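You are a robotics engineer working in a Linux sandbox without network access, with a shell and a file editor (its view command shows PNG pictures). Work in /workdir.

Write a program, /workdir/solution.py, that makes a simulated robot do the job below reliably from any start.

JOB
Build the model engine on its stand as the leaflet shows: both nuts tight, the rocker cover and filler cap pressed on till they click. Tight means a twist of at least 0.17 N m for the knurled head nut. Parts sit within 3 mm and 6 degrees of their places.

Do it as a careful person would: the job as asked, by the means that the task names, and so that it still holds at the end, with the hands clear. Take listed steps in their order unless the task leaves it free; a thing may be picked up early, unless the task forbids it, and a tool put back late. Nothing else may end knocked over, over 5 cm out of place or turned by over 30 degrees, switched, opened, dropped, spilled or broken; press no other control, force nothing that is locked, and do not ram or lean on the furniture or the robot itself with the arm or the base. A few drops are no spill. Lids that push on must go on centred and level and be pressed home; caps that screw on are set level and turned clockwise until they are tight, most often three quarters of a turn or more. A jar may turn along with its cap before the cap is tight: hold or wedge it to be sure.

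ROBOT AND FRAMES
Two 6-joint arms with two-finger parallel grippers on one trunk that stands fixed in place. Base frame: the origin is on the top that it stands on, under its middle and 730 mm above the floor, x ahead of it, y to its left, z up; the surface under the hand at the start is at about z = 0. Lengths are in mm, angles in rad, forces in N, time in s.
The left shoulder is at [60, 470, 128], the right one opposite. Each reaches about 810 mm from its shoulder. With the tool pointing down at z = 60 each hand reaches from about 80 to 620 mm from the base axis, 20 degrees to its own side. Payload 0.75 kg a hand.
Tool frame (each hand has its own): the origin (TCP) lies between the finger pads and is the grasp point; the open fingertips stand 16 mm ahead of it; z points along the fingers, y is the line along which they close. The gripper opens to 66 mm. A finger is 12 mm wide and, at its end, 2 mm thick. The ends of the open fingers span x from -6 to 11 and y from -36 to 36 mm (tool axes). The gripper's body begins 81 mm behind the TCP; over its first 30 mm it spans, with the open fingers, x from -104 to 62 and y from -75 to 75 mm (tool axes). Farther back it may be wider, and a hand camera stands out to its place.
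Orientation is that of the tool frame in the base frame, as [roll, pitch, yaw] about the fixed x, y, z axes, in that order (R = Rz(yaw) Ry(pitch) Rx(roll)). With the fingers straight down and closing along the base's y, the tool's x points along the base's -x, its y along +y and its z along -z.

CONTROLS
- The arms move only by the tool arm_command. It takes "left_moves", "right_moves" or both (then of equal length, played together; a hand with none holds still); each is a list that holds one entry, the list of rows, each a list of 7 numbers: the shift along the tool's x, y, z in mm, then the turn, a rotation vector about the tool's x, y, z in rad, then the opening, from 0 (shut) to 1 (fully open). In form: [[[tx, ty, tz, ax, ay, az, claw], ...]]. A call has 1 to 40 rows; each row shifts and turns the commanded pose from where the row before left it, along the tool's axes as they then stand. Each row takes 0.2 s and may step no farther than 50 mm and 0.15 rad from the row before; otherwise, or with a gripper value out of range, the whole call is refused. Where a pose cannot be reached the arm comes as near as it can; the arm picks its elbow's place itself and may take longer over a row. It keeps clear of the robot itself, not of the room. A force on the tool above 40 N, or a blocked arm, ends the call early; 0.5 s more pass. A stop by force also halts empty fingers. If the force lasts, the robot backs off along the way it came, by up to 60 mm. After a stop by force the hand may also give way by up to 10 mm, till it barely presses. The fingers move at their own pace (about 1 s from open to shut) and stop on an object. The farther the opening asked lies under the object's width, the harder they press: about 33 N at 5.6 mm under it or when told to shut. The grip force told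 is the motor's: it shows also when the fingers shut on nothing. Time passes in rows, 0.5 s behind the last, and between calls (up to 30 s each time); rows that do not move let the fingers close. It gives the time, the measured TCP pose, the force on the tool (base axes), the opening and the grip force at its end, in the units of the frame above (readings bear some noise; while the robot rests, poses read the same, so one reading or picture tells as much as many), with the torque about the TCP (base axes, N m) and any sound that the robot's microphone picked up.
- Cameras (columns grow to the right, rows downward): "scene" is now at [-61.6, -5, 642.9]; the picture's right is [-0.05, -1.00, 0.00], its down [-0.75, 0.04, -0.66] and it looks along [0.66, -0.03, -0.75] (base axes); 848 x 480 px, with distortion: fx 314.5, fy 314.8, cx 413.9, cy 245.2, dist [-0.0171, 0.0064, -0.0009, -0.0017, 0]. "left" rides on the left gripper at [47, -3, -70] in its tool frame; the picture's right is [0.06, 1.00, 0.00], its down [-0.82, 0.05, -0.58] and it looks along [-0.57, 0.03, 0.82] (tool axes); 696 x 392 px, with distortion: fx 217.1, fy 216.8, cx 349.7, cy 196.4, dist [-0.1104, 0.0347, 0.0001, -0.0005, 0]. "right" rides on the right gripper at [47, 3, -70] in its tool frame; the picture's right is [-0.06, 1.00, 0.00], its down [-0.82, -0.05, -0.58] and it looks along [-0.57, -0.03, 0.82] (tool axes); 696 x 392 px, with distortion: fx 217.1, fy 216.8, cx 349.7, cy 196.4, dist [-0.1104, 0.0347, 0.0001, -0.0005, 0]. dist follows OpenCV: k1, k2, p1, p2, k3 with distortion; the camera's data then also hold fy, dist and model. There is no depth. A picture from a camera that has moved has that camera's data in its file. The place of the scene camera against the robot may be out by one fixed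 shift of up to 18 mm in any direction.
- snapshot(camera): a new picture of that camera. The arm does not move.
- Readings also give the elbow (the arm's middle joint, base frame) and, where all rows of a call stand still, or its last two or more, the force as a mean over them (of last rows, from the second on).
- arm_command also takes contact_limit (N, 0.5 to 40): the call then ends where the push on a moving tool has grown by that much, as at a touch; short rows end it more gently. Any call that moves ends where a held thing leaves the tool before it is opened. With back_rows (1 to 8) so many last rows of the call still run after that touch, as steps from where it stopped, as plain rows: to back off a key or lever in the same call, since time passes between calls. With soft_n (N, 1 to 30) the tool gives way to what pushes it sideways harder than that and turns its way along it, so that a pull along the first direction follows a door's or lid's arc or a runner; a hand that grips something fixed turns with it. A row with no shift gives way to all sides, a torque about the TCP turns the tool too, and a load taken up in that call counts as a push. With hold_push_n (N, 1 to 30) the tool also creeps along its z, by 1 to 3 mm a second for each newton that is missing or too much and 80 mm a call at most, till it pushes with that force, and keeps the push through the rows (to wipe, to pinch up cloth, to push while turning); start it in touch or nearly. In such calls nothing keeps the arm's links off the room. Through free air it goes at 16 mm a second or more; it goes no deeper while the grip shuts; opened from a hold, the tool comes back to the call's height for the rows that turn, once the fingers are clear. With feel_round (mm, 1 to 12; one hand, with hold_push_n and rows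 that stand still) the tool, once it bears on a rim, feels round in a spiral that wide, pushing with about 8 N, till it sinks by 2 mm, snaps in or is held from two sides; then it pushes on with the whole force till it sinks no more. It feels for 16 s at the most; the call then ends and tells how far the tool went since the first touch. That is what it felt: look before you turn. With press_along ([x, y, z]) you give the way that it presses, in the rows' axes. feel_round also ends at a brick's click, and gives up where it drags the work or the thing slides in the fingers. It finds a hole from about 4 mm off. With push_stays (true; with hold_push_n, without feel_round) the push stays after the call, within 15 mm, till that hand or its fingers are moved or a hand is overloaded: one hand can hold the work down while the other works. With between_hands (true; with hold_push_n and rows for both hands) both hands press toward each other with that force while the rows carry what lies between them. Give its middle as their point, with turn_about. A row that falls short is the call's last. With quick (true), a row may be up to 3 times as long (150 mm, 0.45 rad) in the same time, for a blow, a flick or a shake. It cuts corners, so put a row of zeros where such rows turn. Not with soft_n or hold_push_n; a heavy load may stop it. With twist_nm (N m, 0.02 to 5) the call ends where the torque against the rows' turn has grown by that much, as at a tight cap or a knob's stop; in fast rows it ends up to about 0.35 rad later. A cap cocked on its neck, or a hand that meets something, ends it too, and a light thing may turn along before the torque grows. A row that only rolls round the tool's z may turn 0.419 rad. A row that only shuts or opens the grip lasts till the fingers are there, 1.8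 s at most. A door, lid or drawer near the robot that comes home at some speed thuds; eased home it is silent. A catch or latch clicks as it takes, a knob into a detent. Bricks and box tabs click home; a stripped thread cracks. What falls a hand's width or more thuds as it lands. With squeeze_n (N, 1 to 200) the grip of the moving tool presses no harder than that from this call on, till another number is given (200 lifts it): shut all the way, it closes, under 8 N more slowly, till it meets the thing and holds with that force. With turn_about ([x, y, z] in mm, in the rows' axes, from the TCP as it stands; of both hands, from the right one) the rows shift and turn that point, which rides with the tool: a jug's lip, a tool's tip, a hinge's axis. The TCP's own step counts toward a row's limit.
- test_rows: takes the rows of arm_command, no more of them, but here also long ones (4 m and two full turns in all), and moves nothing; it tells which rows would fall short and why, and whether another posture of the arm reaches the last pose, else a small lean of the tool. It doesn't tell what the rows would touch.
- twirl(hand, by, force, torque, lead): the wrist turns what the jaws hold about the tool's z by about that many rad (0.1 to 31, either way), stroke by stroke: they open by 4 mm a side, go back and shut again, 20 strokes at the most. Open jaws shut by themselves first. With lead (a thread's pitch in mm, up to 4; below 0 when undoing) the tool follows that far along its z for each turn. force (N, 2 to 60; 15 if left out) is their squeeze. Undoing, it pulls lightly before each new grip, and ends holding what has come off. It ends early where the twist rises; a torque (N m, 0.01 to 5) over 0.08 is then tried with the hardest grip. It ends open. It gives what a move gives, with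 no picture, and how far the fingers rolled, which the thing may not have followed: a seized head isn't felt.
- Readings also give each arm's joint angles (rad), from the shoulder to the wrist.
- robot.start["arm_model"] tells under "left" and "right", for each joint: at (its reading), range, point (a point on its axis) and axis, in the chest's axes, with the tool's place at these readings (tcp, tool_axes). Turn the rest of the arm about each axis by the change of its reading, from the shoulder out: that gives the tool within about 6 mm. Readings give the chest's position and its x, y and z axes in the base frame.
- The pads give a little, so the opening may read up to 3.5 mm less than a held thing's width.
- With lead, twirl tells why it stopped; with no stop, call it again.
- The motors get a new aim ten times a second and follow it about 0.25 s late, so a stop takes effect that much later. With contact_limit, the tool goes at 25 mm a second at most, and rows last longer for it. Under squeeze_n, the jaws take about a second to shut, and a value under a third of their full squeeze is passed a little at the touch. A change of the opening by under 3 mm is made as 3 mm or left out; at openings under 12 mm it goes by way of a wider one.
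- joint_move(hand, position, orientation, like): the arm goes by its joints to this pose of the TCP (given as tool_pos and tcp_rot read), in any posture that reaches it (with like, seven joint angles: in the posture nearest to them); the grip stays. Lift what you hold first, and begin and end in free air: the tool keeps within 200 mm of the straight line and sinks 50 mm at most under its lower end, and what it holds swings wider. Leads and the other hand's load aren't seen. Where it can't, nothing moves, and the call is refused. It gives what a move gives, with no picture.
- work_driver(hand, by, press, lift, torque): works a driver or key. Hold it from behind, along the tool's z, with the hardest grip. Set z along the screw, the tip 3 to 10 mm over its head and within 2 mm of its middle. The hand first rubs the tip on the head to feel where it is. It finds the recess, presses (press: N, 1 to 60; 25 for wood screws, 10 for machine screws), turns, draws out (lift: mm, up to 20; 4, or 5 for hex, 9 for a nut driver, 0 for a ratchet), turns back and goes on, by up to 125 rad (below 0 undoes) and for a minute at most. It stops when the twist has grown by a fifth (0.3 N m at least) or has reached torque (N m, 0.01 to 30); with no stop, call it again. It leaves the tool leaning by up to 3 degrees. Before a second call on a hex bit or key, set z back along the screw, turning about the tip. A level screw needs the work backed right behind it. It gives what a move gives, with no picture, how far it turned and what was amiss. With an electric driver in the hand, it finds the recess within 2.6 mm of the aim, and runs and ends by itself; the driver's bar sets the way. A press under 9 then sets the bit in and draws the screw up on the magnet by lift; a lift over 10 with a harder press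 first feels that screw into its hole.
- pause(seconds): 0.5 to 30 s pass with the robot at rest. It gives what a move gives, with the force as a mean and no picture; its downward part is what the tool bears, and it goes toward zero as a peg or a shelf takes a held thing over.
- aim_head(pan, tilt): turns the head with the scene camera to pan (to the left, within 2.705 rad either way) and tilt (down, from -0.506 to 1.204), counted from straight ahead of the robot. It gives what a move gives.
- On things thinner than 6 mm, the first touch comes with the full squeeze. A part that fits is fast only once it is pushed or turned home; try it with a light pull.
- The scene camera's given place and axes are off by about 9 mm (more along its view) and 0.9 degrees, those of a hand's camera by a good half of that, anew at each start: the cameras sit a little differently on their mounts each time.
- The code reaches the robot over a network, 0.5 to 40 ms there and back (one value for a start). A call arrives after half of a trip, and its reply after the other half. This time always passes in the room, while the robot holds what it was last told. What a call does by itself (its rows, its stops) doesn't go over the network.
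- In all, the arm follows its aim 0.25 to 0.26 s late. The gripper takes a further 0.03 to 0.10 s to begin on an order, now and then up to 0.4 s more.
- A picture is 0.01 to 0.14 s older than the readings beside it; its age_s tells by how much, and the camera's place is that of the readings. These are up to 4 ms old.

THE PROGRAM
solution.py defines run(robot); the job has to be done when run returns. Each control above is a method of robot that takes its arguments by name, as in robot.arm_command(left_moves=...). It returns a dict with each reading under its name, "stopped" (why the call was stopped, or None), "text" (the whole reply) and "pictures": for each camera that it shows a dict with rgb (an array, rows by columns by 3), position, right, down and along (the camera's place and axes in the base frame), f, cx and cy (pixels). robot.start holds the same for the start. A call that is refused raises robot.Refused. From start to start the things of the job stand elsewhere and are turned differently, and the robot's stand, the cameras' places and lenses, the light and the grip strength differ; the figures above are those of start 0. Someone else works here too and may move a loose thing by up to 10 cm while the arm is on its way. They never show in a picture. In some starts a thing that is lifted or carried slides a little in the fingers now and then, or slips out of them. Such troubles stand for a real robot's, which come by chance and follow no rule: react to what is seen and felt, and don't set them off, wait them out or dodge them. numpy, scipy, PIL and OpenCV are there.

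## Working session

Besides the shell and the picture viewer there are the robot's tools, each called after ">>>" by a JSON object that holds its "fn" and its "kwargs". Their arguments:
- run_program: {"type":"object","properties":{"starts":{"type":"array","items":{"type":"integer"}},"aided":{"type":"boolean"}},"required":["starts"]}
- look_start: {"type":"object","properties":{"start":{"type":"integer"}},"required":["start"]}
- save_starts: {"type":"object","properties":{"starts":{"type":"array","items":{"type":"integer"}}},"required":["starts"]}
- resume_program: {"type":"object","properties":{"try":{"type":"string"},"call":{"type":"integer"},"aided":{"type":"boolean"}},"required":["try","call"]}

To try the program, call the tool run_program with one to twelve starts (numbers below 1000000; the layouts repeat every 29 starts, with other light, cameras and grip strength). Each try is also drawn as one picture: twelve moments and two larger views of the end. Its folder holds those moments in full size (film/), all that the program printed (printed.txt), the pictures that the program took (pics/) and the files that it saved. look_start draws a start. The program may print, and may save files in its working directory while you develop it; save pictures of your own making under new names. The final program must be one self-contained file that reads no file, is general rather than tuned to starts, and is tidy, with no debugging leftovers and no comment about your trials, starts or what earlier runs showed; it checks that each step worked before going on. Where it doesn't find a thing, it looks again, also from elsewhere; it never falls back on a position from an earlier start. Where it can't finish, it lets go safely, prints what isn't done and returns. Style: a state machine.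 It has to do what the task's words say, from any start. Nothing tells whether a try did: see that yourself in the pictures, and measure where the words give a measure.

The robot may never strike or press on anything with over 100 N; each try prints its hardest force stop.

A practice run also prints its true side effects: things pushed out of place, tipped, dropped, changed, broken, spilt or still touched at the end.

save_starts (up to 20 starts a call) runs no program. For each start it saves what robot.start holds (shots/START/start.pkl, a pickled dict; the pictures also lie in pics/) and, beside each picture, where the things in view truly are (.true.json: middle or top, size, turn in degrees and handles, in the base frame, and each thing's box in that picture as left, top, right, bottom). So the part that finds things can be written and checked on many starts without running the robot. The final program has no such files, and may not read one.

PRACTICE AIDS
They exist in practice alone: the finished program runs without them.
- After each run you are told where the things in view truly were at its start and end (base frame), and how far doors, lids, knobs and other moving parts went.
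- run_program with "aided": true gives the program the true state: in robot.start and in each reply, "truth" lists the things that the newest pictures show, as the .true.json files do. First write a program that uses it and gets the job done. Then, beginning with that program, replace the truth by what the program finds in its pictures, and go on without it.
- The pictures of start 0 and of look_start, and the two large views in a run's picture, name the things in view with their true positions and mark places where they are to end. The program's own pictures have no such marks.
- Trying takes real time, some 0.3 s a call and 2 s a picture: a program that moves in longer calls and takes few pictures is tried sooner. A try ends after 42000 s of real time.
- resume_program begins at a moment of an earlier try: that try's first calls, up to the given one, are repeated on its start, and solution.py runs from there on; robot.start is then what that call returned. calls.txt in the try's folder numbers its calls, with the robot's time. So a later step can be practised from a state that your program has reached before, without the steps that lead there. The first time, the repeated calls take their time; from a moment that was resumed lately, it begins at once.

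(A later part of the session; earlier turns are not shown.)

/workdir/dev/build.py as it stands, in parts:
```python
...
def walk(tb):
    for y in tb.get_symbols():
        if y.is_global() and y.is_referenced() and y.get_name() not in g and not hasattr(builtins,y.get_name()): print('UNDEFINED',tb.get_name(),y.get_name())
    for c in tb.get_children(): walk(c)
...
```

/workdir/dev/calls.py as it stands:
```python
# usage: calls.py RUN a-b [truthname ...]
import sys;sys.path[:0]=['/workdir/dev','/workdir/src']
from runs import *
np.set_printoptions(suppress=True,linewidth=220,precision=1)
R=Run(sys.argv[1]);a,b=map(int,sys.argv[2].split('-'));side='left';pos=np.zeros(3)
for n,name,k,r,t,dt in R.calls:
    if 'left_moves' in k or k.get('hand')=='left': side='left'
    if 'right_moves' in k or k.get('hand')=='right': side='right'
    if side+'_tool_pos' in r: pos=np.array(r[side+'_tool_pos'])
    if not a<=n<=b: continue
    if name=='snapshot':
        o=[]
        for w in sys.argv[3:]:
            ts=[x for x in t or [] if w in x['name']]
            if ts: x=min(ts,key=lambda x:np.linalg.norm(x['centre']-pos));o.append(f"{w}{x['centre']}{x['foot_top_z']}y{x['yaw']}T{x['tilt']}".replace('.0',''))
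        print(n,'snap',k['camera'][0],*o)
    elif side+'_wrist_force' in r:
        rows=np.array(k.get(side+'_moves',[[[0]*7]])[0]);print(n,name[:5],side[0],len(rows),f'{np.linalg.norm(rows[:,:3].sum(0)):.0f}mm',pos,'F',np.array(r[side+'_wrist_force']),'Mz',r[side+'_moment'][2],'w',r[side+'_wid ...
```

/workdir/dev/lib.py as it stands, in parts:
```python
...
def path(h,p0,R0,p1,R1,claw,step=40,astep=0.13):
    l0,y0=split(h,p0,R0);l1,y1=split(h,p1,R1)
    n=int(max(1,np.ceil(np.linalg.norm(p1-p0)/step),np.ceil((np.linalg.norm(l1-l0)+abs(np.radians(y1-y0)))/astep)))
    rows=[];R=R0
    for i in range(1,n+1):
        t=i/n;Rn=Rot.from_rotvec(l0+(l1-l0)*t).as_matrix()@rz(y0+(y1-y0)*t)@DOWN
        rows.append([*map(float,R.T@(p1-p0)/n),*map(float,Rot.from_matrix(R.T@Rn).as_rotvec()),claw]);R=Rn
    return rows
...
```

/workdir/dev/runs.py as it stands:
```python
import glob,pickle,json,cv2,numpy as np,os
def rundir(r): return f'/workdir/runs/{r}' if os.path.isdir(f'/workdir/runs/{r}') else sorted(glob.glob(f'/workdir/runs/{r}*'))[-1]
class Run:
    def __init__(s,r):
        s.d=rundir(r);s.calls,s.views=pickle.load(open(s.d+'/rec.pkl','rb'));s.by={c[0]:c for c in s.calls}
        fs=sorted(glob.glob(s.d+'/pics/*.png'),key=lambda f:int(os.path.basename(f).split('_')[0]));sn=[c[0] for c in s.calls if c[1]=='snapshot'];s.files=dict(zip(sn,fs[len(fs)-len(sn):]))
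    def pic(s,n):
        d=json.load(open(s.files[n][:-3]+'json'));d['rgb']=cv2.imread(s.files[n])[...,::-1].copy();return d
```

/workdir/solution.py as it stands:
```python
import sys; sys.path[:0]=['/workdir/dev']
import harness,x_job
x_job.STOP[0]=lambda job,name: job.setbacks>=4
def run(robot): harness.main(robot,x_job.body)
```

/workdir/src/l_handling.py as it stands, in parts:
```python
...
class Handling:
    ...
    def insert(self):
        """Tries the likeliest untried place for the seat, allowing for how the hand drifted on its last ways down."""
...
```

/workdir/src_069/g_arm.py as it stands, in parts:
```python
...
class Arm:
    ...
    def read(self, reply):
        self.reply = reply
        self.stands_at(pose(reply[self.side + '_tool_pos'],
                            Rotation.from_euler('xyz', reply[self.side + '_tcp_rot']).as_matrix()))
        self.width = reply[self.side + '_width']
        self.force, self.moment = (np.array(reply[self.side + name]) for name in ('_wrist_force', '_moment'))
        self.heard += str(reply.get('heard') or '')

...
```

```bash
cd /workdir && awk '/\[527\].*PICK/{n=1} n' runs/069_start485/log.txt | cut -c1-210 | head -58; python3 dev/calls.py 069_start485 535-540 | cut -c1-400; python3 dev/calls.py 069_start485 559-559 | cut -c1-400;  python3 dev/calls.py 069_start485 580-582 | cut -c1-400
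```

```text
== [527] t=589 real=1106 PICK head me [ 455.1 -255.3   22.3] z8.8 y-90.4 T0.3 | true [461.0, -252.0, 28.0] [9.0, 47.0] y-90.0 T0
   move head right cost 0.7 mounts True lean [0, 0] goal [327.8 -35.   95.5] T0
  [530] look r head:267,0.79,0.6
  [532] look r head:272,0.75,0.6
  [534] look r head:268,0.72,0.5  cover:54,0.74,0.6
      take [-1.3  0.7 -0.3] [0.9 1.  1.6]
  [537] look r head:230,0.76,2.1  cover:54,0.70,0.8
  [538] arm_command stopped in row 6 (right hand): the held thing left the tool; the commanded pose is now the measured one {}
Setback: stopped in row 6 (right hand): the held thing left the tool; the commanded pose is now the measured one
== [538] t=606 real=1135 RECOVER head me [ 450.9 -256.6   58.6] z45.2 y-89.8 T1.0 | true [459.0, -252.0, 28.0] [9.0, 47.0] y-89.0 T0
== [543] t=614 real=1142 SEARCH head me [ 450.2 -255.4   58.5] z45.1 y-89.8 T1.2 | true [459.0, -252.0, 28.0] [9.0, 47.0] y-89.0 T0
  [545] look s board:305,0.83,0.3 stand:223,0.89,0.5 diator:92,0.67,0.5 gasket:205,0.70,0.6  cover:120,0.87,0.2
  inspect [ 452.1 -292.1   13.9]
  [547] look r board:42,0.96,0.3  cover:120,0.86,0.6
   sight [('head', 3, 0.64), ('head', 160, 0.16), ('head', 158, 0.15), ('head', 88, 0.15)]
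  [549] look r board:73,0.96,0.8 diator:54,0.81,1.3 block:14,0.95,1.7
   sight [('head', 0, 0.74), ('head', 0, 0.74), ('head', 179, 0.22), ('head', 179, 0.17)]
  ADOPT head 0.74 True me [ 448.5 -249.9   22.6] z9.2 y-92.1 T0.3 | true [454.0, -247.0, 28.0] [9.0, 47.0] y-92.0 T0
== [549] t=633 real=1172 CHOOSE head me [ 448.5 -249.9   22.6] z9.2 y-92.1 T0.3 | true [454.0, -247.0, 28.0] [9.0, 47.0] y-92.0 T0
== [549] t=633 real=1172 PICK head me [ 448.5 -249.9   22.6] z9.2 y-92.1 T0.3 | true [454.0, -247.0, 28.0] [9.0, 47.0] y-92.0 T0
   move head right cost 0.7 mounts True lean [0, 0] goal [327.7 -35.2  95.5] T0
  [551] look r head:267,0.79,1.0 stand:28,0.84,0.7
  [553] look r head:272,0.76,0.7
  [555] look r head:267,0.75,0.7  cover:54,0.68,0.5
      take [-0.4 -0.5  0.9] [-1.2 -1.2  3.8]
  [558] look r head:238,0.75,0.9  cover:54,0.72,0.4
  [559] arm_command stopped in row 6 (right hand): the held thing left the tool; the commanded pose is now the measured one {}
Setback: stopped in row 6 (right hand): the held thing left the tool; the commanded pose is now the measured one
== [559] t=651 real=1204 RECOVER head me [ 448.1 -251.1   57.7] z44.2 y-92.2 T0.3 | true [454.0, -248.0, 28.0] [9.0, 47.0] y-92.0 T0
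== [564] t=659 real=1210 SEARCH head me [ 449.3 -250.4   59.2] z45.7 y-92.2 T0.1 | true [454.0, -248.0, 28.0] [9.0, 47.0] y-92.0 T0
  [566] look s board:305,0.83,0.3 stand:224,0.89,0.2 diator:92,0.67,0.2 gasket:205,0.70,0.3  cover:120,0.87,0.1
  inspect [ 472.4 -228.3   13.9]
  [568] look r board:43,0.94,0.2 block:32,0.93,0.6 gasket:55,0.46,1.4!
   sight [('head', 1, 0.82), ('head', 179, 0.23)]
  [570] look r board:61,0.64,0.7 diator:88,0.62,2.0  cover:106,0.91,1.3
   sight [('head', 1, 0.71), ('head', 1, 0.71), ('head', 1, 0.71), ('head', 13, 0.53)]
  ADOPT head 0.71 True me [ 447.6 -250.5   21.1] z7.7 y-92.3 T0.7 | true [452.0, -247.0, 28.0] [9.0, 47.0] y-92.0 T0
== [570] t=676 real=1238 CHOOSE head me [ 447.6 -250.5   21.1] z7.7 y-92.3 T0.7 | true [452.0, -247.0, 28.0] [9.0, 47.0] y-92.0 T0
== [570] t=676 real=1238 PICK head me [ 447.6 -250.5   21.1] z7.7 y-92.3 T0.7 | true [452.0, -247.0, 28.0] [9.0, 47.0] y-92.0 T0
   move head right cost 0.7 mounts True lean [1, 0] goal [327.4 -35.3  95.7] T0
  [572] look r head:272,0.79,1.9 stand:29,0.85,2.0
  [574] look r head:272,0.76,0.8
  [576] look r head:269,0.73,0.9  cover:54,0.75,0.7
      take [-0.7  1.3 -0.7] [0.4 0.  1.7]
  [579] look r head:240,0.74,1.3  cover:54,0.67,0.5
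  [581] look r head:240,0.71,0.3
== [581] t=696 real=1267 INSERT head me [ 445.3 -251.8   56.1] z42.6 y-92.2 T0.7 | true [451.0, -249.0, 61.0] [42.0, 81.0] y-92.0 T0
  [582] look s stand:224,0.89,0.2 diator:92,0.66,0.3 gasket:205,0.69,0.2  cover:120,0.86,0.2
  [584] look r head:240,0.73,0.4 stand:86,0.78,0.2 diator:56,0.64,1.7 gasket:24,0.81,1.0
  [586] look r head:240,0.67,0.2 stand:112,0.70,0.3 diator:56,0.93,3.6 gasket:54,0.89,1.4
  [588] look r head:240,0.73,0.3 stand:94,0.76,0.1 diator:84,0.82,1.0 gasket:39,0.85,0.5
  [591] look r head:240,0.69,0.4 stand:74,0.74,0.1 diator:56,0.76,1.2 gasket:20,0.72,0.4
  [592] look s head:120,0.70,0.5 stand:186,0.88,0.2 diator:92,0.67,0.3 gasket:106,0.54,0.1  cover:50,0.97,0.1
  [594] look r head:240,0.71,0.2 stand:72,0.71,0.2 diator:56,0.77,0.8 gasket:18,0.70,0.4
   align [0. 0. 0.] [-0.2 -0.2  0. ] -0.3 4.6
      sink 5.0 F0 -> 33.3 [-0.3 -0.4  0. ] [1.3 1.4 1.1] 0.1
      sink 5.0 F0 -> 29.1 [-0.4 -0.5  0. ] [1.  0.9 0.8] 0.1
      sink 3.0 F0 -> 26.2 [-0.3 -0.4  0. ] [2.4 1.8 0.8] 0.1
535 arm_c r 3 8mm [ 454.4 -205.9   27.4] F [0.9 1.  1.6] Mz -0.04 w 66.0  
536 arm_c r 2 7mm [ 453.5 -205.4   27.3] F [1.5 1.8 0.4] Mz 0.02 w 51.2  
537 snap r
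538 arm_c r 6 44mm [ 450.8 -206.4   63.2] F [-1.  -0.9 -1.9] Mz 0.06 w 36.8  stopped in row 6 (right hand): the held thing left
539 pause r 1 0mm [ 450.5 -205.8   63.3] F [ 0.7 -0.4 -0.5] Mz -0.01 w 0.0  
559 arm_c r 6 42mm [ 449.7 -202.3   62.2] F [ 1.3  0.3 -2.2] Mz 0.03 w 35.6  stopped in row 6 (right hand): the held thing left
580 arm_c r 6 44mm [ 447.6 -202.2   60. ] F [-0.3 -1.4 -4.4] Mz 0.06 w 51.2  
581 snap r
582 snap s
```

```bash
cd /workdir && grep -h -c "held thing left" runs/0{58,64,65,69}_*/log.txt | tr '\n' ' '; echo; for f in runs/0{58,64,65,67,68,69}_*/log.txt; do grep -A1 "^Setback: stopped.*held thing" $f | grep -v "^--" | paste - - | sed -E "s/Setback: stopped in (row [0-9]+).*RECOVER ([a-z ]+) me.*/\1 \2/" | tr '\n' ';' | sed "s|.*|${f:5:12} &\n|"; done; awk '/\[68\].*PICK/{n=1} n' runs/069_start485/log.txt | cut -c1-180 | head -64 | grep -v align
```

```text
0 2 2 0 0 0 0 0 0 0 1 0 0 0 0 0 2 0 0 0 0 0 1 4 0 0 0 0 0 0 0 0 0 2 2 2 0 0 0 0 0 0 0 0 0 6 0 0 
058_start437 row 6 nut;
058_start438 row 1 nut;
064_start452 row 4 oil filter;
064_start459 row 17 filler cap;
065_start469 row 11 block;
065_start470 row 6 gasket;
065_start471 row 5 radiator;
068_start473 row 5 rocker cover;
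069_start485 row 7 piston;row 6 head;row 6 head;
== [68] t=124 real=172 PICK radiator me [450.  280.4  54.2] z9.2 y89.9 T0.1 | true [452.0, 283.0, 54.0] [9.0, 99.0] y-90.0 T0
   move radiator left cost 2.8 mounts True lean [40, 40] goal [ 281.4 -121.6   24.8] T0
  [71] look l diator:76,0.81,1.5 block:205,0.80,1.6 gasket:203,0.82,0.5
  [73] look l diator:89,0.88,0.9 block:159,0.79,0.4 gasket:149,0.80,1.2
  [75] look l diator:109,0.76,0.5 block:67,0.79,0.6 gasket:63,0.91,0.6
      take [-0.1  0.5 -0.1] [ 1.6 -0.4  1.6]
  [78] look l diator:104,0.74,1.5 gasket:63,0.89,0.6
  [80] look l diator:105,0.73,0.5 gasket:76,0.92,0.4
== [80] t=139 real=189 INSERT radiator me [449.1 281.   89. ] z44.0 y89.6 T0.6 | true [451.0, 284.0, 88.0] [43.0, 133.0] y-90.0 T0
  [81] look s stand:372,0.83,0.6 block:292,0.86,0.5 gasket:224,0.87,0.2 head:302,0.80,0.2  cover:120,0.91,0.4
  [83] look l diator:65,0.90,3.7 head:164,0.73,1.2
  [84] look s stand:240,0.87,0.3 block:61,0.72,0.5 gasket:224,0.87,0.1 head:279,0.81,0.2  cover:120,0.91,0.3
  [86] look l diator:77,0.87,0.6 head:162,0.76,0.4
  [88] look l diator:67,0.88,0.3 head:163,0.72,0.5
  [89] look s diator:90,0.53,1.3 stand:238,0.87,0.2 block:67,0.76,0.4 gasket:224,0.87,0.1 head:288,0.80,0.3  cover:120,0.91,0.2
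  [91] look l diator:60,0.81,0.4 stand:25,0.71,0.8 head:171,0.72,0.9
  [93] look l diator:62,0.82,0.3 stand:21,0.67,0.5 head:168,0.69,1.0
  [95] look l diator:60,0.83,0.5 stand:23,0.66,0.4 head:166,0.71,0.6
      sink 10.2 F0 -> 9.0 [-0.4 -2.6  0. ] [ 1.9 -2.4  9.2] 0.5
      sink 4.7 F0 -> 5.6 [-2.5 -4.9  0. ] [-0.4  1.2  1.2] 0.6
      sink 10.6 F0 -> 0.6 [-2.3 -7.2  0. ] [1.  0.9 5.5] 0.7
      sink 5.6 F0 -> 0.4 [ -3.1 -10.5   0.1] [ 3.4 -3.1  9.1] 0.8
      sink 5.4 F2.5 -> 0.3 [ -3.6 -11.4   0.1] [-3.2  7.   5.7] 0.5
      sink 5.3 F5.0 -> 0.2 [ -3.8 -11.5   0.1] [-4.2 10.6  9.2] 0.3
  [102] look l diator:36,0.62,1.3 stand:22,0.82,0.4 head:143,0.70,1.0
   end 0.1 [ -3.5 -11.2   0.1] 0.6
  [103] look l diator:35,0.66,1.3 stand:21,0.82,0.7 head:144,0.71,0.7
   rim -9.9 [-2.9 -9.8  0.1] -> -9.9 [-2.9 -9.8  0.1] -1.1
  [105] look s diator:49,0.77,4.2 stand:236,0.89,1.4 block:43,0.73,0.4 gasket:224,0.87,0.1 head:264,0.81,0.2  cover:120,0.88,0.3
  [106] look l diator:69,0.79,4.3 head:141,0.73,0.4
  [107] look s stand:236,0.89,0.6 block:43,0.76,0.3 gasket:224,0.87,0.1 head:264,0.81,0.2  cover:120,0.91,0.3
  [109] look l diator:73,0.85,2.1 head:139,0.72,0.3
  [110] look s stand:229,0.87,0.3 block:145,0.81,0.3 gasket:224,0.87,0.1 head:302,0.79,0.1  cover:120,0.88,0.2
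  [112] look l diator:76,0.81,0.9 head:128,0.72,0.2
  [114] look l diator:68,0.82,0.4 head:136,0.73,0.3
  [115] look s diator:88,0.53,1.3 stand:222,0.89,0.3 block:95,0.78,0.3 gasket:224,0.86,0.1 head:302,0.80,0.1  cover:120,0.90,0.3
  [117] look l diator:53,0.82,0.4 stand:14,0.87,0.5 head:152,0.69,1.3
  [119] look l diator:54,0.80,0.4 stand:14,0.94,0.5 head:149,0.71,1.2
  [121] look l diator:53,0.81,0.3 stand:14,0.88,0.5 head:143,0.68,0.6
  [123] look l diator:61,0.84,0.4 head:138,0.68,0.4
  [125] look l diator:54,0.83,0.3 head:144,0.68,0.5
      sink 11.4 F0 -> 5.5 [-0.2  0.3 -0. ] [ 1.  -0.8  1.2] 0.2
      sink 10.5 F0 -> 0.8 [-0.7 -1.4  0. ] [ 0.7 -1.2  5.1] 0.6
      sink 5.8 F0 -> 0.9 [-1.2 -3.4  0. ] [ 2.2 -1.4  7.3] 0.7
      sink 5.9 F2.5 -> 0.8 [-1.2 -3.4  0. ] [-1.7  7.7  6.9] 0.7
      sink 5.8 F5.0 -> 0.8 [-1.3 -3.8  0. ] [-0.5  5.7  8.4] 0.7
  [131] look l diator:36,0.73,0.7 stand:22,0.75,0.3 head:137,0.61,0.7
   end 0.7 [-1.2 -3.9  0. ] 0.3
== [132] t=186 real=278 CHECK radiator me [ 282.5 -120.1   69.5] z24.5 y62.0 T0.7 | true [286.0, -120.0, 70.0] [25.0, 115.0] y-117.0 T1
  [134] look l diator:62,0.93,1.6 head:116,0.73,0.5
   share 0.93
   seated True [-0.2  0.  -0.  -0.  -0.3  0.1]
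   seated True [-0.2  0.  -0.  -0.  -0.3  0.1]
== [134] t=188 real=282 CHOOSE oil filter 
== [190] t=188 real=287 PICK oil filter me [199.2   0.6  26.3] z9.3 y-0.0 T0.1 | true [203.0, 2.0, 26.0] [9.0, 43.0] y72.0 T0
   move oil filter right cost 1.9 mounts True lean [20, 20] goal [ 340.  -101.2   23.9] T1
```

```bash
cd /workdir && python3 dev/build.py final && wc -l solution.py && awk 'length>120' solution.py | wc -l; grep -n -i "debug\|truth\|open(\|pickle\|TODO\|print(" solution.py; python3 -m pyflakes solution.py 2>&1 | head; head -40 solution.py; python3 - <<'EOF'
import ast,collections,re
src=open('/workdir/solution.py').read();t=ast.parse(src)
names=collections.Counter(re.findall(r'[A-Za-z_]\w*',src))
defs=[n.name for n in ast.walk(t) if isinstance(n,(ast.FunctionDef,ast.ClassDef))]+[n.id for n in ast.walk(t) if isinstance(n,ast.Name) and isinstance(n.ctx,ast.Store)]+[n.attr for n in ast.walk(t) if isinstance(n,ast.Attribute) and isinstance(n.ctx,ast.Store)]
print('unused:',sorted({d for d in defs if names[d]<2}))
import sys;sys.path.insert(0,'/workdir');import solution;print('ok')
EOF
```

```text
lines 2988 unused [] long []
2988 solution.py
0
2819:                print('Setback:', trouble)
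2827:            print(f'Given up ({self.trouble}). Not done:', ', '.join(kind.name for kind, _ in self.steps))
2829:            print('The engine is built.')
2947:            print(f'The {part.name} was felt to go home and is not on the table, but does not show on its seat.')
python3.13: No module named pyflakes
"""Builds the model engine on its stand, in the order of the leaflet.

The parts are found, and then followed, by fitting their known shapes to the edges in the pictures. One Kalman filter
holds their poses together with the errors of the arms and the cameras, so that each picture also calibrates the robot.
The job itself is the state machine at the end of the file.
"""

import re
from dataclasses import dataclass, replace
from functools import cache, cached_property
from itertools import product

import cv2
import numpy as np
from scipy.spatial.transform import Rotation

# ----------------------------------------------------------------------------
# Poses: 4 x 4 matrices, in mm
# ----------------------------------------------------------------------------

DEG = np.pi / 180
X, Y, Z = np.eye(3)
NIL = np.zeros(3)
DOWN = np.diag([-1.0, 1.0, -1.0])


def rot(vector):
    return cv2.Rodrigues(np.array(vector, float))[0]


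def rotvec(matrix):
    return Rotation.from_matrix(matrix).as_rotvec()


def pose(place=NIL, axes=np.eye(3)):
    m = np.eye(4)
    m[:3, :3], m[:3, 3] = axes, place
    return m


unused: []
ok
```

```bash
cd /workdir && cp -r src src_070 && cp solution.py sol_070.py
```

```text
(no output)
```

>>> {"fn": "run_program", "kwargs": {"starts": [488,489,490,491,492,493,494,495,496,497,498,499]}}

```text
start 488: the program ran to its end; ended at 1264 s after 988 calls; force stops 0; side effects: none; picture: runs/070_start488/film.png
truly, at the start (base frame, mm): engine display stand middle [300.0, -32.0, 70.0], turned 128.0 degrees; model engine block middle [475.0, 137.0, 30.0], turned 94.0 degrees; model piston middle [481.0, 236.0, 21.0], turned -15.0 degrees; model piston middle [485.0, 320.0, 21.0], turned -22.0 degrees; model piston middle [375.0, 285.0, 21.0], turned 40.0 degrees; model piston middle [306.0, 317.0, 21.0], turned -97.0 degrees; model head gasket middle [392.0, 165.0, 19.0], turned -90.0 degrees; model cylinder head middle [461.0, -252.0, 28.0], turned -90.0 degrees; model air cleaner middle [228.0, -331.0, 18.0], turned 44.0 degrees; model exhaust stack middle [333.0, -376.0, 39.0], turned -180.0 degrees; model radiator core middle [452.0, 283.0, 54.0], turned -90.0 degrees; model oil filter middle [206.0, 179.0, 26.0], turned 82.0 degrees; knurled head nut middle [311.0, -247.0, 16.0], turned 93.0 degrees; knurled head nut middle [424.0, -352.0, 16.0], turned -4.0 degrees; model rocker cover middle [378.0, -265.0, 21.0], turned -91.0 degrees; model filler cap middle [405.0, -437.0, 10.0], turned -4.0 degrees
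truly, at the end (base frame, mm): engine display stand middle [293.0, -35.0, 70.0], turned 131.0 degrees; model engine block middle [287.0, -29.0, 74.0], turned 131.0 degrees; model piston middle [279.0, -20.0, 75.0], turned -34.0 degrees; model piston middle [262.0, -1.0, 82.0], turned -57.0 degrees; model piston middle [295.0, -39.0, 76.0], turned 18.0 degrees; model piston middle [311.0, -58.0, 82.0], turned -110.0 degrees; model head gasket middle [287.0, -29.0, 96.0], turned -49.0 degrees; model cylinder head middle [284.0, -32.0, 116.0], turned 131.0 degrees; model air cleaner middle [253.0, -57.0, 134.0], turned 56.0 degrees; model exhaust stack middle [298.0, 17.0, 143.0], turned -139.0 degrees; model radiator core middle [351.0, -103.0, 70.0], turned -49.0 degrees; model oil filter middle [353.0, -41.0, 42.0], turned -174.0 degrees; knurled head nut middle [324.0, -72.0, 124.0], turned 116.0 degrees; knurled head nut middle [251.0, 13.0, 124.0], turned 27.0 degrees; model rocker cover middle [287.0, -29.0, 129.0], turned -50.0 degrees; model filler cap middle [287.0, -29.0, 141.0], turned 123.0 degrees
Setback: stopped in row 6 (left hand): the held thing left the tool; the commanded pose is now the measured one
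The engine is built.

start 489: the program ran to its end; ended at 1096 s after 932 calls; force stops 0; side effects: none; picture: runs/070_start489/film.png
truly, at the start (base frame, mm): engine display stand middle [349.0, -21.0, 70.0], turned -91.0 degrees; model engine block middle [470.0, 180.0, 30.0], turned -91.0 degrees; model piston middle [269.0, 207.0, 21.0], turned -42.0 degrees; model piston middle [243.0, 38.0, 21.0], turned -80.0 degrees; model piston middle [235.0, -3.0, 21.0], turned 83.0 degrees; model piston middle [244.0, 80.0, 21.0], turned 17.0 degrees; model head gasket middle [385.0, 182.0, 19.0], turned -91.0 degrees; model cylinder head middle [443.0, -237.0, 28.0], turned -91.0 degrees; model air cleaner middle [301.0, -319.0, 18.0], turned -41.0 degrees; model exhaust stack middle [429.0, -330.0, 39.0], turned -24.0 degrees; model radiator core middle [448.0, 298.0, 54.0], turned -91.0 degrees; model oil filter middle [334.0, 334.0, 26.0], turned -57.0 degrees; knurled head nut middle [299.0, -444.0, 7.0], turned 114.0 degrees; knurled head nut middle [243.0, -346.0, 16.0], turned 168.0 degrees; model rocker cover middle [222.0, -68.0, 21.0], turned 163.0 degrees; model filler cap middle [309.0, -375.0, 16.0], turned -176.0 degrees
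truly, at the end (base frame, mm): engine display stand middle [349.0, -21.0, 70.0], turned -92.0 degrees; model engine block middle [349.0, -30.0, 74.0], turned 88.0 degrees; model head gasket middle [348.0, -29.0, 96.0], turned -92.0 degrees; model cylinder head middle [353.0, -29.0, 116.0], turned -92.0 degrees; model air cleaner middle [393.0, -30.0, 134.0], turned -58.0 degrees; model exhaust stack middle [310.0, -55.0, 143.0], turned 20.0 degrees; model radiator core middle [351.0, 68.0, 70.0], turned -92.0 degrees; model oil filter middle [308.0, 24.0, 42.0], turned -12.0 degrees; knurled head nut middle [346.0, -85.0, 124.0], turned 159.0 degrees; knurled head nut middle [350.0, 27.0, 124.0], turned -178.0 degrees; model rocker cover middle [349.0, -29.0, 129.0], turned 89.0 degrees; model filler cap middle [349.0, -29.0, 141.0], turned -134.0 degrees; silicone tub middle [647.0, 443.0, 50.0], turned -76.0 degrees; yellow resin bottle middle [677.0, -477.0, 63.0], turned -98.0 degrees; teal resin bottle middle [647.0, -572.0, 63.0], turned -118.0 degrees; engine project board middle [349.0, -29.0, 12.0], turned -91.0 degrees
The engine is built.

start 490: the program ran to its end; ended at 1115 s after 853 calls; force stops 0; side effects: none; picture: runs/070_start490/film.png
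truly, at the start (base frame, mm): engine display stand middle [362.0, -39.0, 70.0], turned -90.0 degrees; model engine block middle [463.0, 96.0, 30.0], turned 86.0 degrees; model piston middle [507.0, 300.0, 21.0], turned -83.0 degrees; model piston middle [303.0, 182.0, 21.0], turned -160.0 degrees; model piston middle [243.0, 259.0, 21.0], turned -155.0 degrees; model piston middle [462.0, 225.0, 21.0], turned 145.0 degrees; model head gasket middle [392.0, 165.0, 19.0], turned -90.0 degrees; model cylinder head middle [461.0, -252.0, 28.0], turned -90.0 degrees; model air cleaner middle [271.0, -227.0, 18.0], turned 59.0 degrees; model exhaust stack middle [437.0, -425.0, 39.0], turned -2.0 degrees; model radiator core middle [452.0, 283.0, 54.0], turned -90.0 degrees; model oil filter middle [210.0, 171.0, 26.0], turned 34.0 degrees; knurled head nut middle [260.0, 116.0, 16.0], turned -149.0 degrees; knurled head nut middle [248.0, 3.0, 16.0], turned -48.0 degrees; model rocker cover middle [216.0, -343.0, 21.0], turned -48.0 degrees; model filler cap middle [373.0, -238.0, 16.0], turned 26.0 degrees
truly, at the end (base frame, mm): engine display stand middle [368.0, -49.0, 70.0], turned -97.0 degrees; model engine block middle [366.0, -58.0, 74.0], turned 83.0 degrees; model head gasket middle [366.0, -58.0, 96.0], turned -97.0 degrees; model cylinder head middle [370.0, -58.0, 116.0], turned -97.0 degrees; model air cleaner middle [410.0, -63.0, 134.0], turned -163.0 degrees; model exhaust stack middle [325.0, -80.0, 143.0], turned 50.0 degrees; model radiator core middle [378.0, 39.0, 70.0], turned -97.0 degrees; model oil filter middle [331.0, 0.0, 42.0], turned -65.0 degrees; knurled head nut middle [360.0, -113.0, 124.0], turned -180.0 degrees; knurled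 head nut middle [373.0, -1.0, 124.0], turned -82.0 degrees; model rocker cover middle [366.0, -58.0, 129.0], turned 83.0 degrees; model filler cap middle [366.0, -58.0, 141.0], turned 50.0 degrees; silicone tub middle [647.0, 443.0, 50.0], turned -76.0 degrees; yellow resin bottle middle [677.0, -477.0, 63.0], turned -98.0 degrees; teal resin bottle middle [647.0, -572.0, 63.0], turned -118.0 degrees; engine project board middle [362.0, -47.0, 12.0], turned -90.0 degrees
The engine is built.

start 491: the program ran to its end; ended at 1094 s after 956 calls; force stops 0; side effects: none; picture: runs/070_start491/film.png
truly, at the start (base frame, mm): engine display stand middle [352.0, -41.0, 70.0], turned -91.0 degrees; model engine block middle [469.0, 162.0, 30.0], turned -91.0 degrees; model piston middle [262.0, 198.0, 21.0], turned 138.0 degrees; model piston middle [202.0, 81.0, 21.0], turned 127.0 degrees; model piston middle [239.0, 138.0, 21.0], turned 31.0 degrees; model piston middle [271.0, 321.0, 21.0], turned -174.0 degrees; model head gasket middle [384.0, 162.0, 19.0], turned -91.0 degrees; model cylinder head middle [449.0, -255.0, 28.0], turned -91.0 degrees; model air cleaner middle [248.0, -34.0, 18.0], turned 9.0 degrees; model exhaust stack middle [498.0, -386.0, 39.0], turned -120.0 degrees; model radiator core middle [445.0, 280.0, 54.0], turned -91.0 degrees; model oil filter middle [258.0, 63.0, 26.0], turned -97.0 degrees; knurled head nut middle [230.0, -391.0, 16.0], turned 25.0 degrees; knurled head nut middle [394.0, -428.0, 16.0], turned -147.0 degrees; model rocker cover middle [205.0, -311.0, 21.0], turned -135.0 degrees; model filler cap middle [230.0, 18.0, 16.0], turned -104.0 degrees
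truly, at the end (base frame, mm): engine display stand middle [351.0, -39.0, 70.0], turned -91.0 degrees; model engine block middle [351.0, -47.0, 74.0], turned 89.0 degrees; model head gasket middle [350.0, -47.0, 96.0], turned -91.0 degrees; model cylinder head middle [354.0, -47.0, 116.0], turned -91.0 degrees; model air cleaner middle [395.0, -48.0, 134.0], turned 23.0 degrees; model exhaust stack middle [312.0, -74.0, 143.0], turned -151.0 degrees; model radiator core middle [352.0, 50.0, 70.0], turned -91.0 degrees; model oil filter middle [310.0, 6.0, 42.0], turned -144.0 degrees; knurled head nut middle [352.0, 9.0, 124.0], turned 109.0 degrees; knurled head nut middle [349.0, -103.0, 124.0], turned -114.0 degrees; model rocker cover middle [351.0, -47.0, 129.0], turned -91.0 degrees; model filler cap middle [351.0, -47.0, 141.0], turned -162.0 degrees; silicone tub middle [647.0, 443.0, 50.0], turned -76.0 degrees; engine project board middle [352.0, -49.0, 12.0], turned -91.0 degrees; yellow resin bottle middle [677.0, -477.0, 63.0], turned -98.0 degrees; teal resin bottle middle [647.0, -572.0, 63.0], turned -118.0 degrees
The engine is built.

start 492: the program ran to its end; ended at 1298 s after 1093 calls; force stops 0; side effects: none; picture: runs/070_start492/film.png
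truly, at the start (base frame, mm): engine display stand middle [266.0, -49.0, 70.0], turned 56.0 degrees; model engine block middle [462.0, 157.0, 30.0], turned -89.0 degrees; model piston middle [281.0, 311.0, 21.0], turned -34.0 degrees; model piston middle [379.0, 349.0, 12.0], turned 155.0 degrees; model piston middle [229.0, 343.0, 10.0], turned -171.0 degrees; model piston middle [267.0, 137.0, 21.0], turned 104.0 degrees; model head gasket middle [377.0, 155.0, 19.0], turned -89.0 degrees; model cylinder head middle [456.0, -260.0, 28.0], turned -89.0 degrees; model air cleaner middle [487.0, -399.0, 18.0], turned 178.0 degrees; model exhaust stack middle [300.0, -286.0, 39.0], turned 177.0 degrees; model radiator core middle [434.0, 274.0, 54.0], turned -89.0 degrees; model oil filter middle [234.0, 182.0, 26.0], turned 9.0 degrees; knurled head nut middle [301.0, -406.0, 16.0], turned 41.0 degrees; knurled head nut middle [351.0, -361.0, 16.0], turned -129.0 degrees; model rocker cover middle [354.0, -238.0, 21.0], turned -89.0 degrees; model filler cap middle [394.0, -429.0, 16.0], turned -24.0 degrees
truly, at the end (base frame, mm): engine display stand middle [267.0, -50.0, 70.0], turned 58.0 degrees; model engine block middle [273.0, -43.0, 74.0], turned 58.0 degrees; model head gasket middle [272.0, -44.0, 96.0], turned -122.0 degrees; model cylinder head middle [270.0, -41.0, 116.0], turned 58.0 degrees; model air cleaner middle [236.0, -20.0, 134.0], turned -79.0 degrees; model exhaust stack middle [320.0, -39.0, 143.0], turned -140.0 degrees; model radiator core middle [221.0, -125.0, 70.0], turned -122.0 degrees; model oil filter middle [280.0, -109.0, 42.0], turned 81.0 degrees; knurled head nut middle [301.0, 4.0, 124.0], turned -97.0 degrees;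 knurled head nut middle [242.0, -91.0, 124.0], turned -71.0 degrees; model rocker cover middle [273.0, -43.0, 129.0], turned -122.0 degrees; model filler cap middle [273.0, -43.0, 141.0], turned 35.0 degrees; engine project board middle [352.0, -58.0, 12.0], turned -89.0 degrees; silicone tub middle [647.0, 443.0, 50.0], turned -76.0 degrees; yellow resin bottle middle [677.0, -477.0, 63.0], turned -98.0 degrees; teal resin bottle middle [647.0, -572.0, 63.0], turned -118.0 degrees
Setback: stopped in row 5 (right hand): the held thing left the tool; the commanded pose is now the measured one
Setback: stopped in row 6 (left hand): the held thing left the tool; the commanded pose is now the measured one
The engine is built.

start 493: the program ran to its end; ended at 1025 s after 952 calls; force stops 0; side effects: none; picture: runs/070_start493/film.png
truly, at the start (base frame, mm): engine display stand middle [251.0, -35.0, 70.0], turned 23.0 degrees; model engine block middle [455.0, 153.0, 30.0], turned -90.0 degrees; model piston middle [228.0, 156.0, 21.0], turned -90.0 degrees; model piston middle [249.0, 97.0, 21.0], turned 94.0 degrees; model piston middle [537.0, 340.0, 12.0], turned -63.0 degrees; model piston middle [295.0, 154.0, 21.0], turned 113.0 degrees; model head gasket middle [370.0, 153.0, 19.0], turned -90.0 degrees; model cylinder head middle [439.0, -264.0, 28.0], turned -90.0 degrees; model air cleaner middle [488.0, -399.0, 18.0], turned -121.0 degrees; model exhaust stack middle [334.0, -250.0, 39.0], turned -57.0 degrees; model radiator core middle [430.0, 271.0, 54.0], turned -90.0 degrees; model oil filter middle [199.0, 209.0, 26.0], turned 88.0 degrees; knurled head nut middle [214.0, -359.0, 16.0], turned 41.0 degrees;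 knurled head nut middle [317.0, -192.0, 16.0], turned -154.0 degrees; model rocker cover middle [300.0, -396.0, 21.0], turned 31.0 degrees; model filler cap middle [253.0, -299.0, 16.0], turned 89.0 degrees
truly, at the end (base frame, mm): engine display stand middle [259.0, -47.0, 70.0], turned 17.0 degrees; model engine block middle [267.0, -45.0, 74.0], turned 17.0 degrees; model piston middle [302.0, -34.0, 82.0], turned -163.0 degrees; model piston middle [278.0, -41.0, 75.0], turned 42.0 degrees; model piston middle [231.0, -56.0, 82.0], turned 95.0 degrees; model piston middle [255.0, -49.0, 75.0], turned 175.0 degrees; model head gasket middle [266.0, -45.0, 96.0], turned -163.0 degrees; model cylinder head middle [266.0, -41.0, 116.0], turned 17.0 degrees; model air cleaner middle [254.0, -2.0, 134.0], turned -86.0 degrees; model exhaust stack middle [305.0, -72.0, 143.0], turned -26.0 degrees; model radiator core middle [174.0, -72.0, 70.0], turned 17.0 degrees; model oil filter middle [229.0, -99.0, 42.0], turned 133.0 degrees; knurled head nut middle [213.0, -61.0, 124.0], turned 66.0 degrees; knurled head nut middle [320.0, -28.0, 124.0], turned -176.0 degrees; model rocker cover middle [267.0, -44.0, 129.0], turned 17.0 degrees; model filler cap middle [267.0, -44.0, 141.0], turned 121.0 degrees
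The engine is built.

start 494: the program ran to its end; ended at 1175 s after 1075 calls; force stops 0; side effects: none; picture: runs/070_start494/film.png
truly, at the start (base frame, mm): engine display stand middle [362.0, -39.0, 70.0], turned -90.0 degrees; model engine block middle [477.0, 165.0, 30.0], turned -90.0 degrees; model piston middle [537.0, 209.0, 12.0], turned 149.0 degrees; model piston middle [245.0, 355.0, 10.0], turned 3.0 degrees; model piston middle [462.0, 353.0, 10.0], turned 179.0 degrees; model piston middle [206.0, 103.0, 21.0], turned -42.0 degrees; model head gasket middle [392.0, 165.0, 19.0], turned -90.0 degrees; model cylinder head middle [461.0, -252.0, 28.0], turned -90.0 degrees; model air cleaner middle [353.0, -255.0, 18.0], turned 146.0 degrees; model exhaust stack middle [335.0, -387.0, 39.0], turned -18.0 degrees; model radiator core middle [452.0, 283.0, 54.0], turned -90.0 degrees; model oil filter middle [288.0, 197.0, 26.0], turned 82.0 degrees; knurled head nut middle [242.0, -359.0, 16.0], turned 175.0 degrees; knurled head nut middle [380.0, -359.0, 16.0], turned -161.0 degrees; model rocker cover middle [234.0, -62.0, 21.0], turned -122.0 degrees; model filler cap middle [500.0, -445.0, 7.0], turned -148.0 degrees
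truly, at the end (base frame, mm): engine display stand middle [361.0, -38.0, 70.0], turned -90.0 degrees; model engine block middle [361.0, -47.0, 74.0], turned -90.0 degrees; model head gasket middle [361.0, -46.0, 96.0], turned -90.0 degrees; model cylinder head middle [366.0, -46.0, 116.0], turned -90.0 degrees; model air cleaner middle [406.0, -46.0, 134.0], turned 132.0 degrees; model exhaust stack middle [324.0, -74.0, 143.0], turned 28.0 degrees; model radiator core middle [361.0, 51.0, 70.0], turned -90.0 degrees; model oil filter middle [319.0, 5.0, 42.0], turned 155.0 degrees; knurled head nut middle [361.0, 10.0, 124.0], turned -164.0 degrees; knurled head nut middle [362.0, -102.0, 124.0], turned -123.0 degrees; model rocker cover middle [362.0, -46.0, 129.0], turned -90.0 degrees; model filler cap middle [362.0, -46.0, 141.0], turned -27.0 degrees; silicone tub middle [647.0, 443.0, 50.0], turned -76.0 degrees; engine project board middle [362.0, -47.0, 12.0], turned -90.0 degrees; yellow resin bottle middle [677.0, -477.0, 63.0], turned -98.0 degrees; teal resin bottle middle [647.0, -572.0, 63.0], turned -118.0 degrees
The engine is built.

start 495: the program ran to its end; ended at 1318 s after 1331 calls; force stops 0; side effects: none; picture: runs/070_start495/film.png
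truly, at the start (base frame, mm): engine display stand middle [261.0, -163.0, 69.0], turned -6.0 degrees; model engine block middle [477.0, 165.0, 30.0], turned -90.0 degrees; model piston middle [207.0, 18.0, 21.0], turned 165.0 degrees; model piston middle [232.0, -45.0, 21.0], turned -72.0 degrees; model piston middle [223.0, 285.0, 21.0], turned -176.0 degrees; model piston middle [271.0, 306.0, 21.0], turned 178.0 degrees; model head gasket middle [392.0, 165.0, 19.0], turned -90.0 degrees; model cylinder head middle [461.0, -252.0, 28.0], turned -90.0 degrees; model air cleaner middle [295.0, -361.0, 18.0], turned 63.0 degrees; model exhaust stack middle [387.0, -274.0, 39.0], turned 19.0 degrees; model radiator core middle [452.0, 283.0, 54.0], turned -90.0 degrees; model oil filter middle [264.0, 108.0, 26.0], turned 72.0 degrees; knurled head nut middle [396.0, -458.0, 7.0], turned -106.0 degrees; knurled head nut middle [336.0, -281.0, 16.0], turned 149.0 degrees; model rocker cover middle [210.0, -301.0, 21.0], turned -17.0 degrees; model filler cap middle [470.0, -378.0, 16.0], turned 121.0 degrees
truly, at the end (base frame, mm): engine display stand middle [231.0, -126.0, 68.0], turned -25.0 degrees; model engine block middle [238.0, -129.0, 73.0], turned -25.0 degrees; model head gasket middle [237.0, -129.0, 95.0], turned 155.0 degrees; model cylinder head middle [238.0, -126.0, 115.0], turned -25.0 degrees; model air cleaner middle [255.0, -89.0, 133.0], turned 113.0 degrees; model exhaust stack middle [246.0, -176.0, 142.0], turned 74.0 degrees; model radiator core middle [150.0, -89.0, 67.0], turned -25.0 degrees; model oil filter middle [174.0, -145.0, 39.0], turned 92.0 degrees; knurled head nut middle [288.0, -152.0, 124.0], turned -130.0 degrees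; knurled head nut middle [186.0, -105.0, 122.0], turned -179.0 degrees; model rocker cover middle [236.0, -129.0, 128.0], turned 155.0 degrees; model filler cap middle [236.0, -129.0, 140.0], turned 180.0 degrees; silicone tub middle [647.0, 443.0, 50.0], turned -76.0 degrees; yellow resin bottle middle [677.0, -477.0, 63.0], turned -98.0 degrees; teal resin bottle middle [647.0, -572.0, 63.0], turned -118.0 degrees; engine project board middle [362.0, -47.0, 12.0], turned -90.0 degrees
Setback: stopped in row 3 (left hand): the held thing left the tool; the commanded pose is now the measured one
The engine is built.

start 496: the program ran to its end; ended at 1050 s after 822 calls; force stops 0; side effects: none; picture: runs/070_start496/film.png
truly, at the start (base frame, mm): engine display stand middle [369.0, 9.0, 70.0], turned -172.0 degrees; model engine block middle [469.0, 160.0, 30.0], turned -90.0 degrees; model piston middle [245.0, 139.0, 21.0], turned 84.0 degrees; model piston middle [267.0, 264.0, 21.0], turned 144.0 degrees; model piston middle [508.0, 283.0, 21.0], turned -93.0 degrees; model piston middle [424.0, 352.0, 12.0], turned 82.0 degrees; model head gasket middle [384.0, 160.0, 19.0], turned -90.0 degrees; model cylinder head middle [454.0, -257.0, 28.0], turned -90.0 degrees; model air cleaner middle [272.0, -395.0, 18.0], turned -105.0 degrees; model exhaust stack middle [257.0, -315.0, 39.0], turned 117.0 degrees; model radiator core middle [444.0, 278.0, 54.0], turned -90.0 degrees; model oil filter middle [379.0, 352.0, 17.0], turned 121.0 degrees; knurled head nut middle [433.0, -418.0, 16.0], turned 9.0 degrees; knurled head nut middle [374.0, -168.0, 16.0], turned -173.0 degrees; model rocker cover middle [201.0, -320.0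, 21.0], turned 103.0 degrees; model filler cap middle [211.0, -40.0, 16.0], turned -85.0 degrees
truly, at the end (base frame, mm): engine display stand middle [352.0, -38.0, 70.0], turned 169.0 degrees; model engine block middle [345.0, -36.0, 74.0], turned 169.0 degrees; model piston middle [308.0, -29.0, 82.0], turned 133.0 degrees; model piston middle [333.0, -34.0, 75.0], turned 156.0 degrees; model piston middle [382.0, -44.0, 82.0], turned -101.0 degrees; model piston middle [357.0, -39.0, 76.0], turned 41.0 degrees; model head gasket middle [344.0, -36.0, 96.0], turned -11.0 degrees; model cylinder head middle [343.0, -40.0, 116.0], turned 169.0 degrees; model air cleaner middle [335.0, -79.0, 134.0], turned -44.0 degrees; model exhaust stack middle [324.0, 6.0, 143.0], turned 151.0 degrees; model radiator core middle [439.0, -56.0, 70.0], turned -11.0 degrees; model oil filter middle [403.0, -6.0, 42.0], turned 64.0 degrees; knurled head nut middle [289.0, -26.0, 124.0], turned 66.0 degrees; knurled head nut middle [399.0, -48.0, 124.0], turned 169.0 degrees; model rocker cover middle [344.0, -37.0, 129.0], turned -11.0 degrees; model filler cap middle [344.0, -37.0, 141.0], turned 131.0 degrees
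The engine is built.

start 497: the program ran to its end; ended at 1290 s after 1112 calls; force stops 0; side effects: none; picture: runs/070_start497/film.png
truly, at the start (base frame, mm): engine display stand middle [352.0, -36.0, 70.0], turned -89.0 degrees; model engine block middle [462.0, 103.0, 30.0], turned -102.0 degrees; model piston middle [540.0, 292.0, 12.0], turned -35.0 degrees; model piston middle [202.0, -86.0, 21.0], turned 20.0 degrees; model piston middle [259.0, 329.0, 21.0], turned -45.0 degrees; model piston middle [505.0, 253.0, 21.0], turned 89.0 degrees; model head gasket middle [380.0, 168.0, 19.0], turned -89.0 degrees; model cylinder head middle [453.0, -248.0, 28.0], turned -89.0 degrees; model air cleaner middle [425.0, -430.0, 16.0], turned 118.0 degrees; model exhaust stack middle [296.0, -247.0, 39.0], turned -60.0 degrees; model radiator core middle [438.0, 286.0, 54.0], turned -89.0 degrees; model oil filter middle [206.0, 268.0, 26.0], turned 94.0 degrees; knurled head nut middle [225.0, 2.0, 16.0], turned 129.0 degrees; knurled head nut middle [204.0, 80.0, 16.0], turned -25.0 degrees; model rocker cover middle [205.0, -304.0, 21.0], turned 104.0 degrees; model filler cap middle [358.0, -244.0, 16.0], turned -55.0 degrees
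truly, at the end (base frame, mm): engine display stand middle [352.0, -39.0, 70.0], turned -90.0 degrees; model engine block middle [353.0, -48.0, 74.0], turned -90.0 degrees; model head gasket middle [352.0, -47.0, 96.0], turned -90.0 degrees; model cylinder head middle [356.0, -47.0, 116.0], turned -90.0 degrees; model air cleaner middle [396.0, -47.0, 134.0], turned -143.0 degrees; model exhaust stack middle [314.0, -74.0, 143.0], turned -47.0 degrees; model radiator core middle [353.0, 49.0, 70.0], turned -90.0 degrees; model oil filter middle [311.0, 5.0, 42.0], turned -12.0 degrees; knurled head nut middle [352.0, -103.0, 124.0], turned 161.0 degrees; knurled head nut middle [353.0, 9.0, 124.0], turned -19.0 degrees; model rocker cover middle [352.0, -47.0, 129.0], turned 90.0 degrees; model filler cap middle [352.0, -47.0, 141.0], turned -39.0 degrees; silicone tub middle [647.0, 443.0, 50.0], turned -76.0 degrees; yellow resin bottle middle [677.0, -477.0, 63.0], turned -98.0 degrees; teal resin bottle middle [647.0, -572.0, 63.0], turned -118.0 degrees; engine project board middle [352.0, -44.0, 12.0], turned -89.0 degrees
Setback: stopped in row 4 (right hand): the held thing left the tool; the commanded pose is now the measured one
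The engine is built.

start 498: the program ran to its end; ended at 1205 s after 1022 calls; force stops 0; side effects: none; picture: runs/070_start498/film.png
truly, at the start (base frame, mm): engine display stand middle [259.0, -91.0, 69.0], turned -170.0 degrees; model engine block middle [433.0, -74.0, 30.0], turned 77.0 degrees; model piston middle [517.0, 294.0, 21.0], turned -101.0 degrees; model piston middle [374.0, 61.0, 21.0], turned -173.0 degrees; model piston middle [235.0, 20.0, 21.0], turned -78.0 degrees; model piston middle [243.0, 217.0, 21.0], turned 91.0 degrees; model head gasket middle [392.0, 165.0, 19.0], turned -90.0 degrees; model cylinder head middle [461.0, -252.0, 28.0], turned -90.0 degrees; model air cleaner middle [265.0, -386.0, 18.0], turned -114.0 degrees; model exhaust stack middle [382.0, -416.0, 39.0], turned -176.0 degrees; model radiator core middle [452.0, 283.0, 54.0], turned -90.0 degrees; model oil filter middle [302.0, 279.0, 26.0], turned 116.0 degrees; knurled head nut middle [247.0, 140.0, 16.0], turned -87.0 degrees; knurled head nut middle [517.0, -371.0, 16.0], turned 173.0 degrees; model rocker cover middle [269.0, -221.0, 21.0], turned 137.0 degrees; model filler cap middle [223.0, -332.0, 16.0], turned 22.0 degrees
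truly, at the end (base frame, mm): engine display stand middle [252.0, -71.0, 69.0], turned 170.0 degrees; model engine block middle [244.0, -69.0, 73.0], turned -10.0 degrees; model head gasket middle [243.0, -69.0, 95.0], turned 170.0 degrees; model cylinder head middle [242.0, -73.0, 115.0], turned 170.0 degrees; model air cleaner middle [266.0, -385.0, 18.0], turned -114.0 degrees; model exhaust stack middle [383.0, -415.0, 39.0], turned -176.0 degrees; model radiator core middle [339.0, -86.0, 70.0], turned -10.0 degrees; model oil filter middle [302.0, -37.0, 42.0], turned 81.0 degrees; knurled head nut middle [298.0, -79.0, 123.0], turned -105.0 degrees; knurled head nut middle [188.0, -60.0, 122.0], turned 153.0 degrees; model rocker cover middle [270.0, -220.0, 21.0], turned 137.0 degrees; model filler cap middle [224.0, -331.0, 16.0], turned 22.0 degrees; yellow resin bottle middle [677.0, -477.0, 63.0], turned -98.0 degrees; silicone tub middle [647.0, 443.0, 50.0], turned -76.0 degrees; teal resin bottle middle [647.0, -572.0, 63.0], turned -118.0 degrees; engine project board middle [363.0, -46.0, 12.0], turned -90.0 degrees
Setback: the fingers did not get round the nut
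Setback: the fingers did not get round the nut
Setback: the fingers did not get round the nut
Setback: the fingers did not get round the nut
Setback: the fingers did not get round the nut
Setback: the fingers did not get round the nut
Given up (the fingers did not get round the nut). Not done: nut, rocker cover, filler cap, exhaust stack, air cleaner

start 499: the program ran to its end; ended at 1251 s after 1159 calls; force stops 0; side effects: none; picture: runs/070_start499/film.png
truly, at the start (base frame, mm): engine display stand middle [334.0, -77.0, 70.0], turned -161.0 degrees; model engine block middle [477.0, 165.0, 30.0], turned -90.0 degrees; model piston middle [299.0, 362.0, 10.0], turned -180.0 degrees; model piston middle [552.0, 320.0, 10.0], turned -92.0 degrees; model piston middle [226.0, 147.0, 21.0], turned 65.0 degrees; model piston middle [321.0, 77.0, 21.0], turned -141.0 degrees; model head gasket middle [392.0, 165.0, 19.0], turned -90.0 degrees; model cylinder head middle [461.0, -252.0, 28.0], turned -90.0 degrees; model air cleaner middle [353.0, -308.0, 18.0], turned 86.0 degrees; model exhaust stack middle [222.0, -313.0, 39.0], turned 44.0 degrees; model radiator core middle [452.0, 283.0, 54.0], turned -90.0 degrees; model oil filter middle [228.0, 214.0, 26.0], turned 6.0 degrees; knurled head nut middle [270.0, -232.0, 16.0], turned 149.0 degrees; knurled head nut middle [418.0, -409.0, 16.0], turned -89.0 degrees; model rocker cover middle [308.0, -404.0, 21.0], turned -69.0 degrees; model filler cap middle [252.0, -396.0, 16.0], turned 131.0 degrees
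truly, at the end (base frame, mm): engine display stand middle [315.0, -54.0, 70.0], turned 177.0 degrees; model engine block middle [307.0, -54.0, 74.0], turned -3.0 degrees; model piston middle [295.0, -53.0, 75.0], turned -78.0 degrees; model piston middle [270.0, -52.0, 83.0], turned 88.0 degrees; model piston middle [345.0, -56.0, 82.0], turned 109.0 degrees; model piston middle [320.0, -54.0, 75.0], turned -142.0 degrees; model head gasket middle [307.0, -54.0, 96.0], turned 177.0 degrees; model cylinder head middle [307.0, -57.0, 116.0], turned 177.0 degrees; model air cleaner middle [305.0, -97.0, 134.0], turned 158.0 degrees; model exhaust stack middle [281.0, -14.0, 143.0], turned 71.0 degrees; model radiator core middle [404.0, -58.0, 70.0], turned -3.0 degrees; model oil filter middle [361.0, -15.0, 42.0], turned -12.0 degrees; knurled head nut middle [363.0, -56.0, 124.0], turned 123.0 degrees; knurled head nut middle [251.0, -50.0, 124.0], turned 4.0 degrees; model rocker cover middle [307.0, -53.0, 129.0], turned -3.0 degrees; model filler cap middle [307.0, -53.0, 141.0], turned -171.0 degrees
The engine is built.
```

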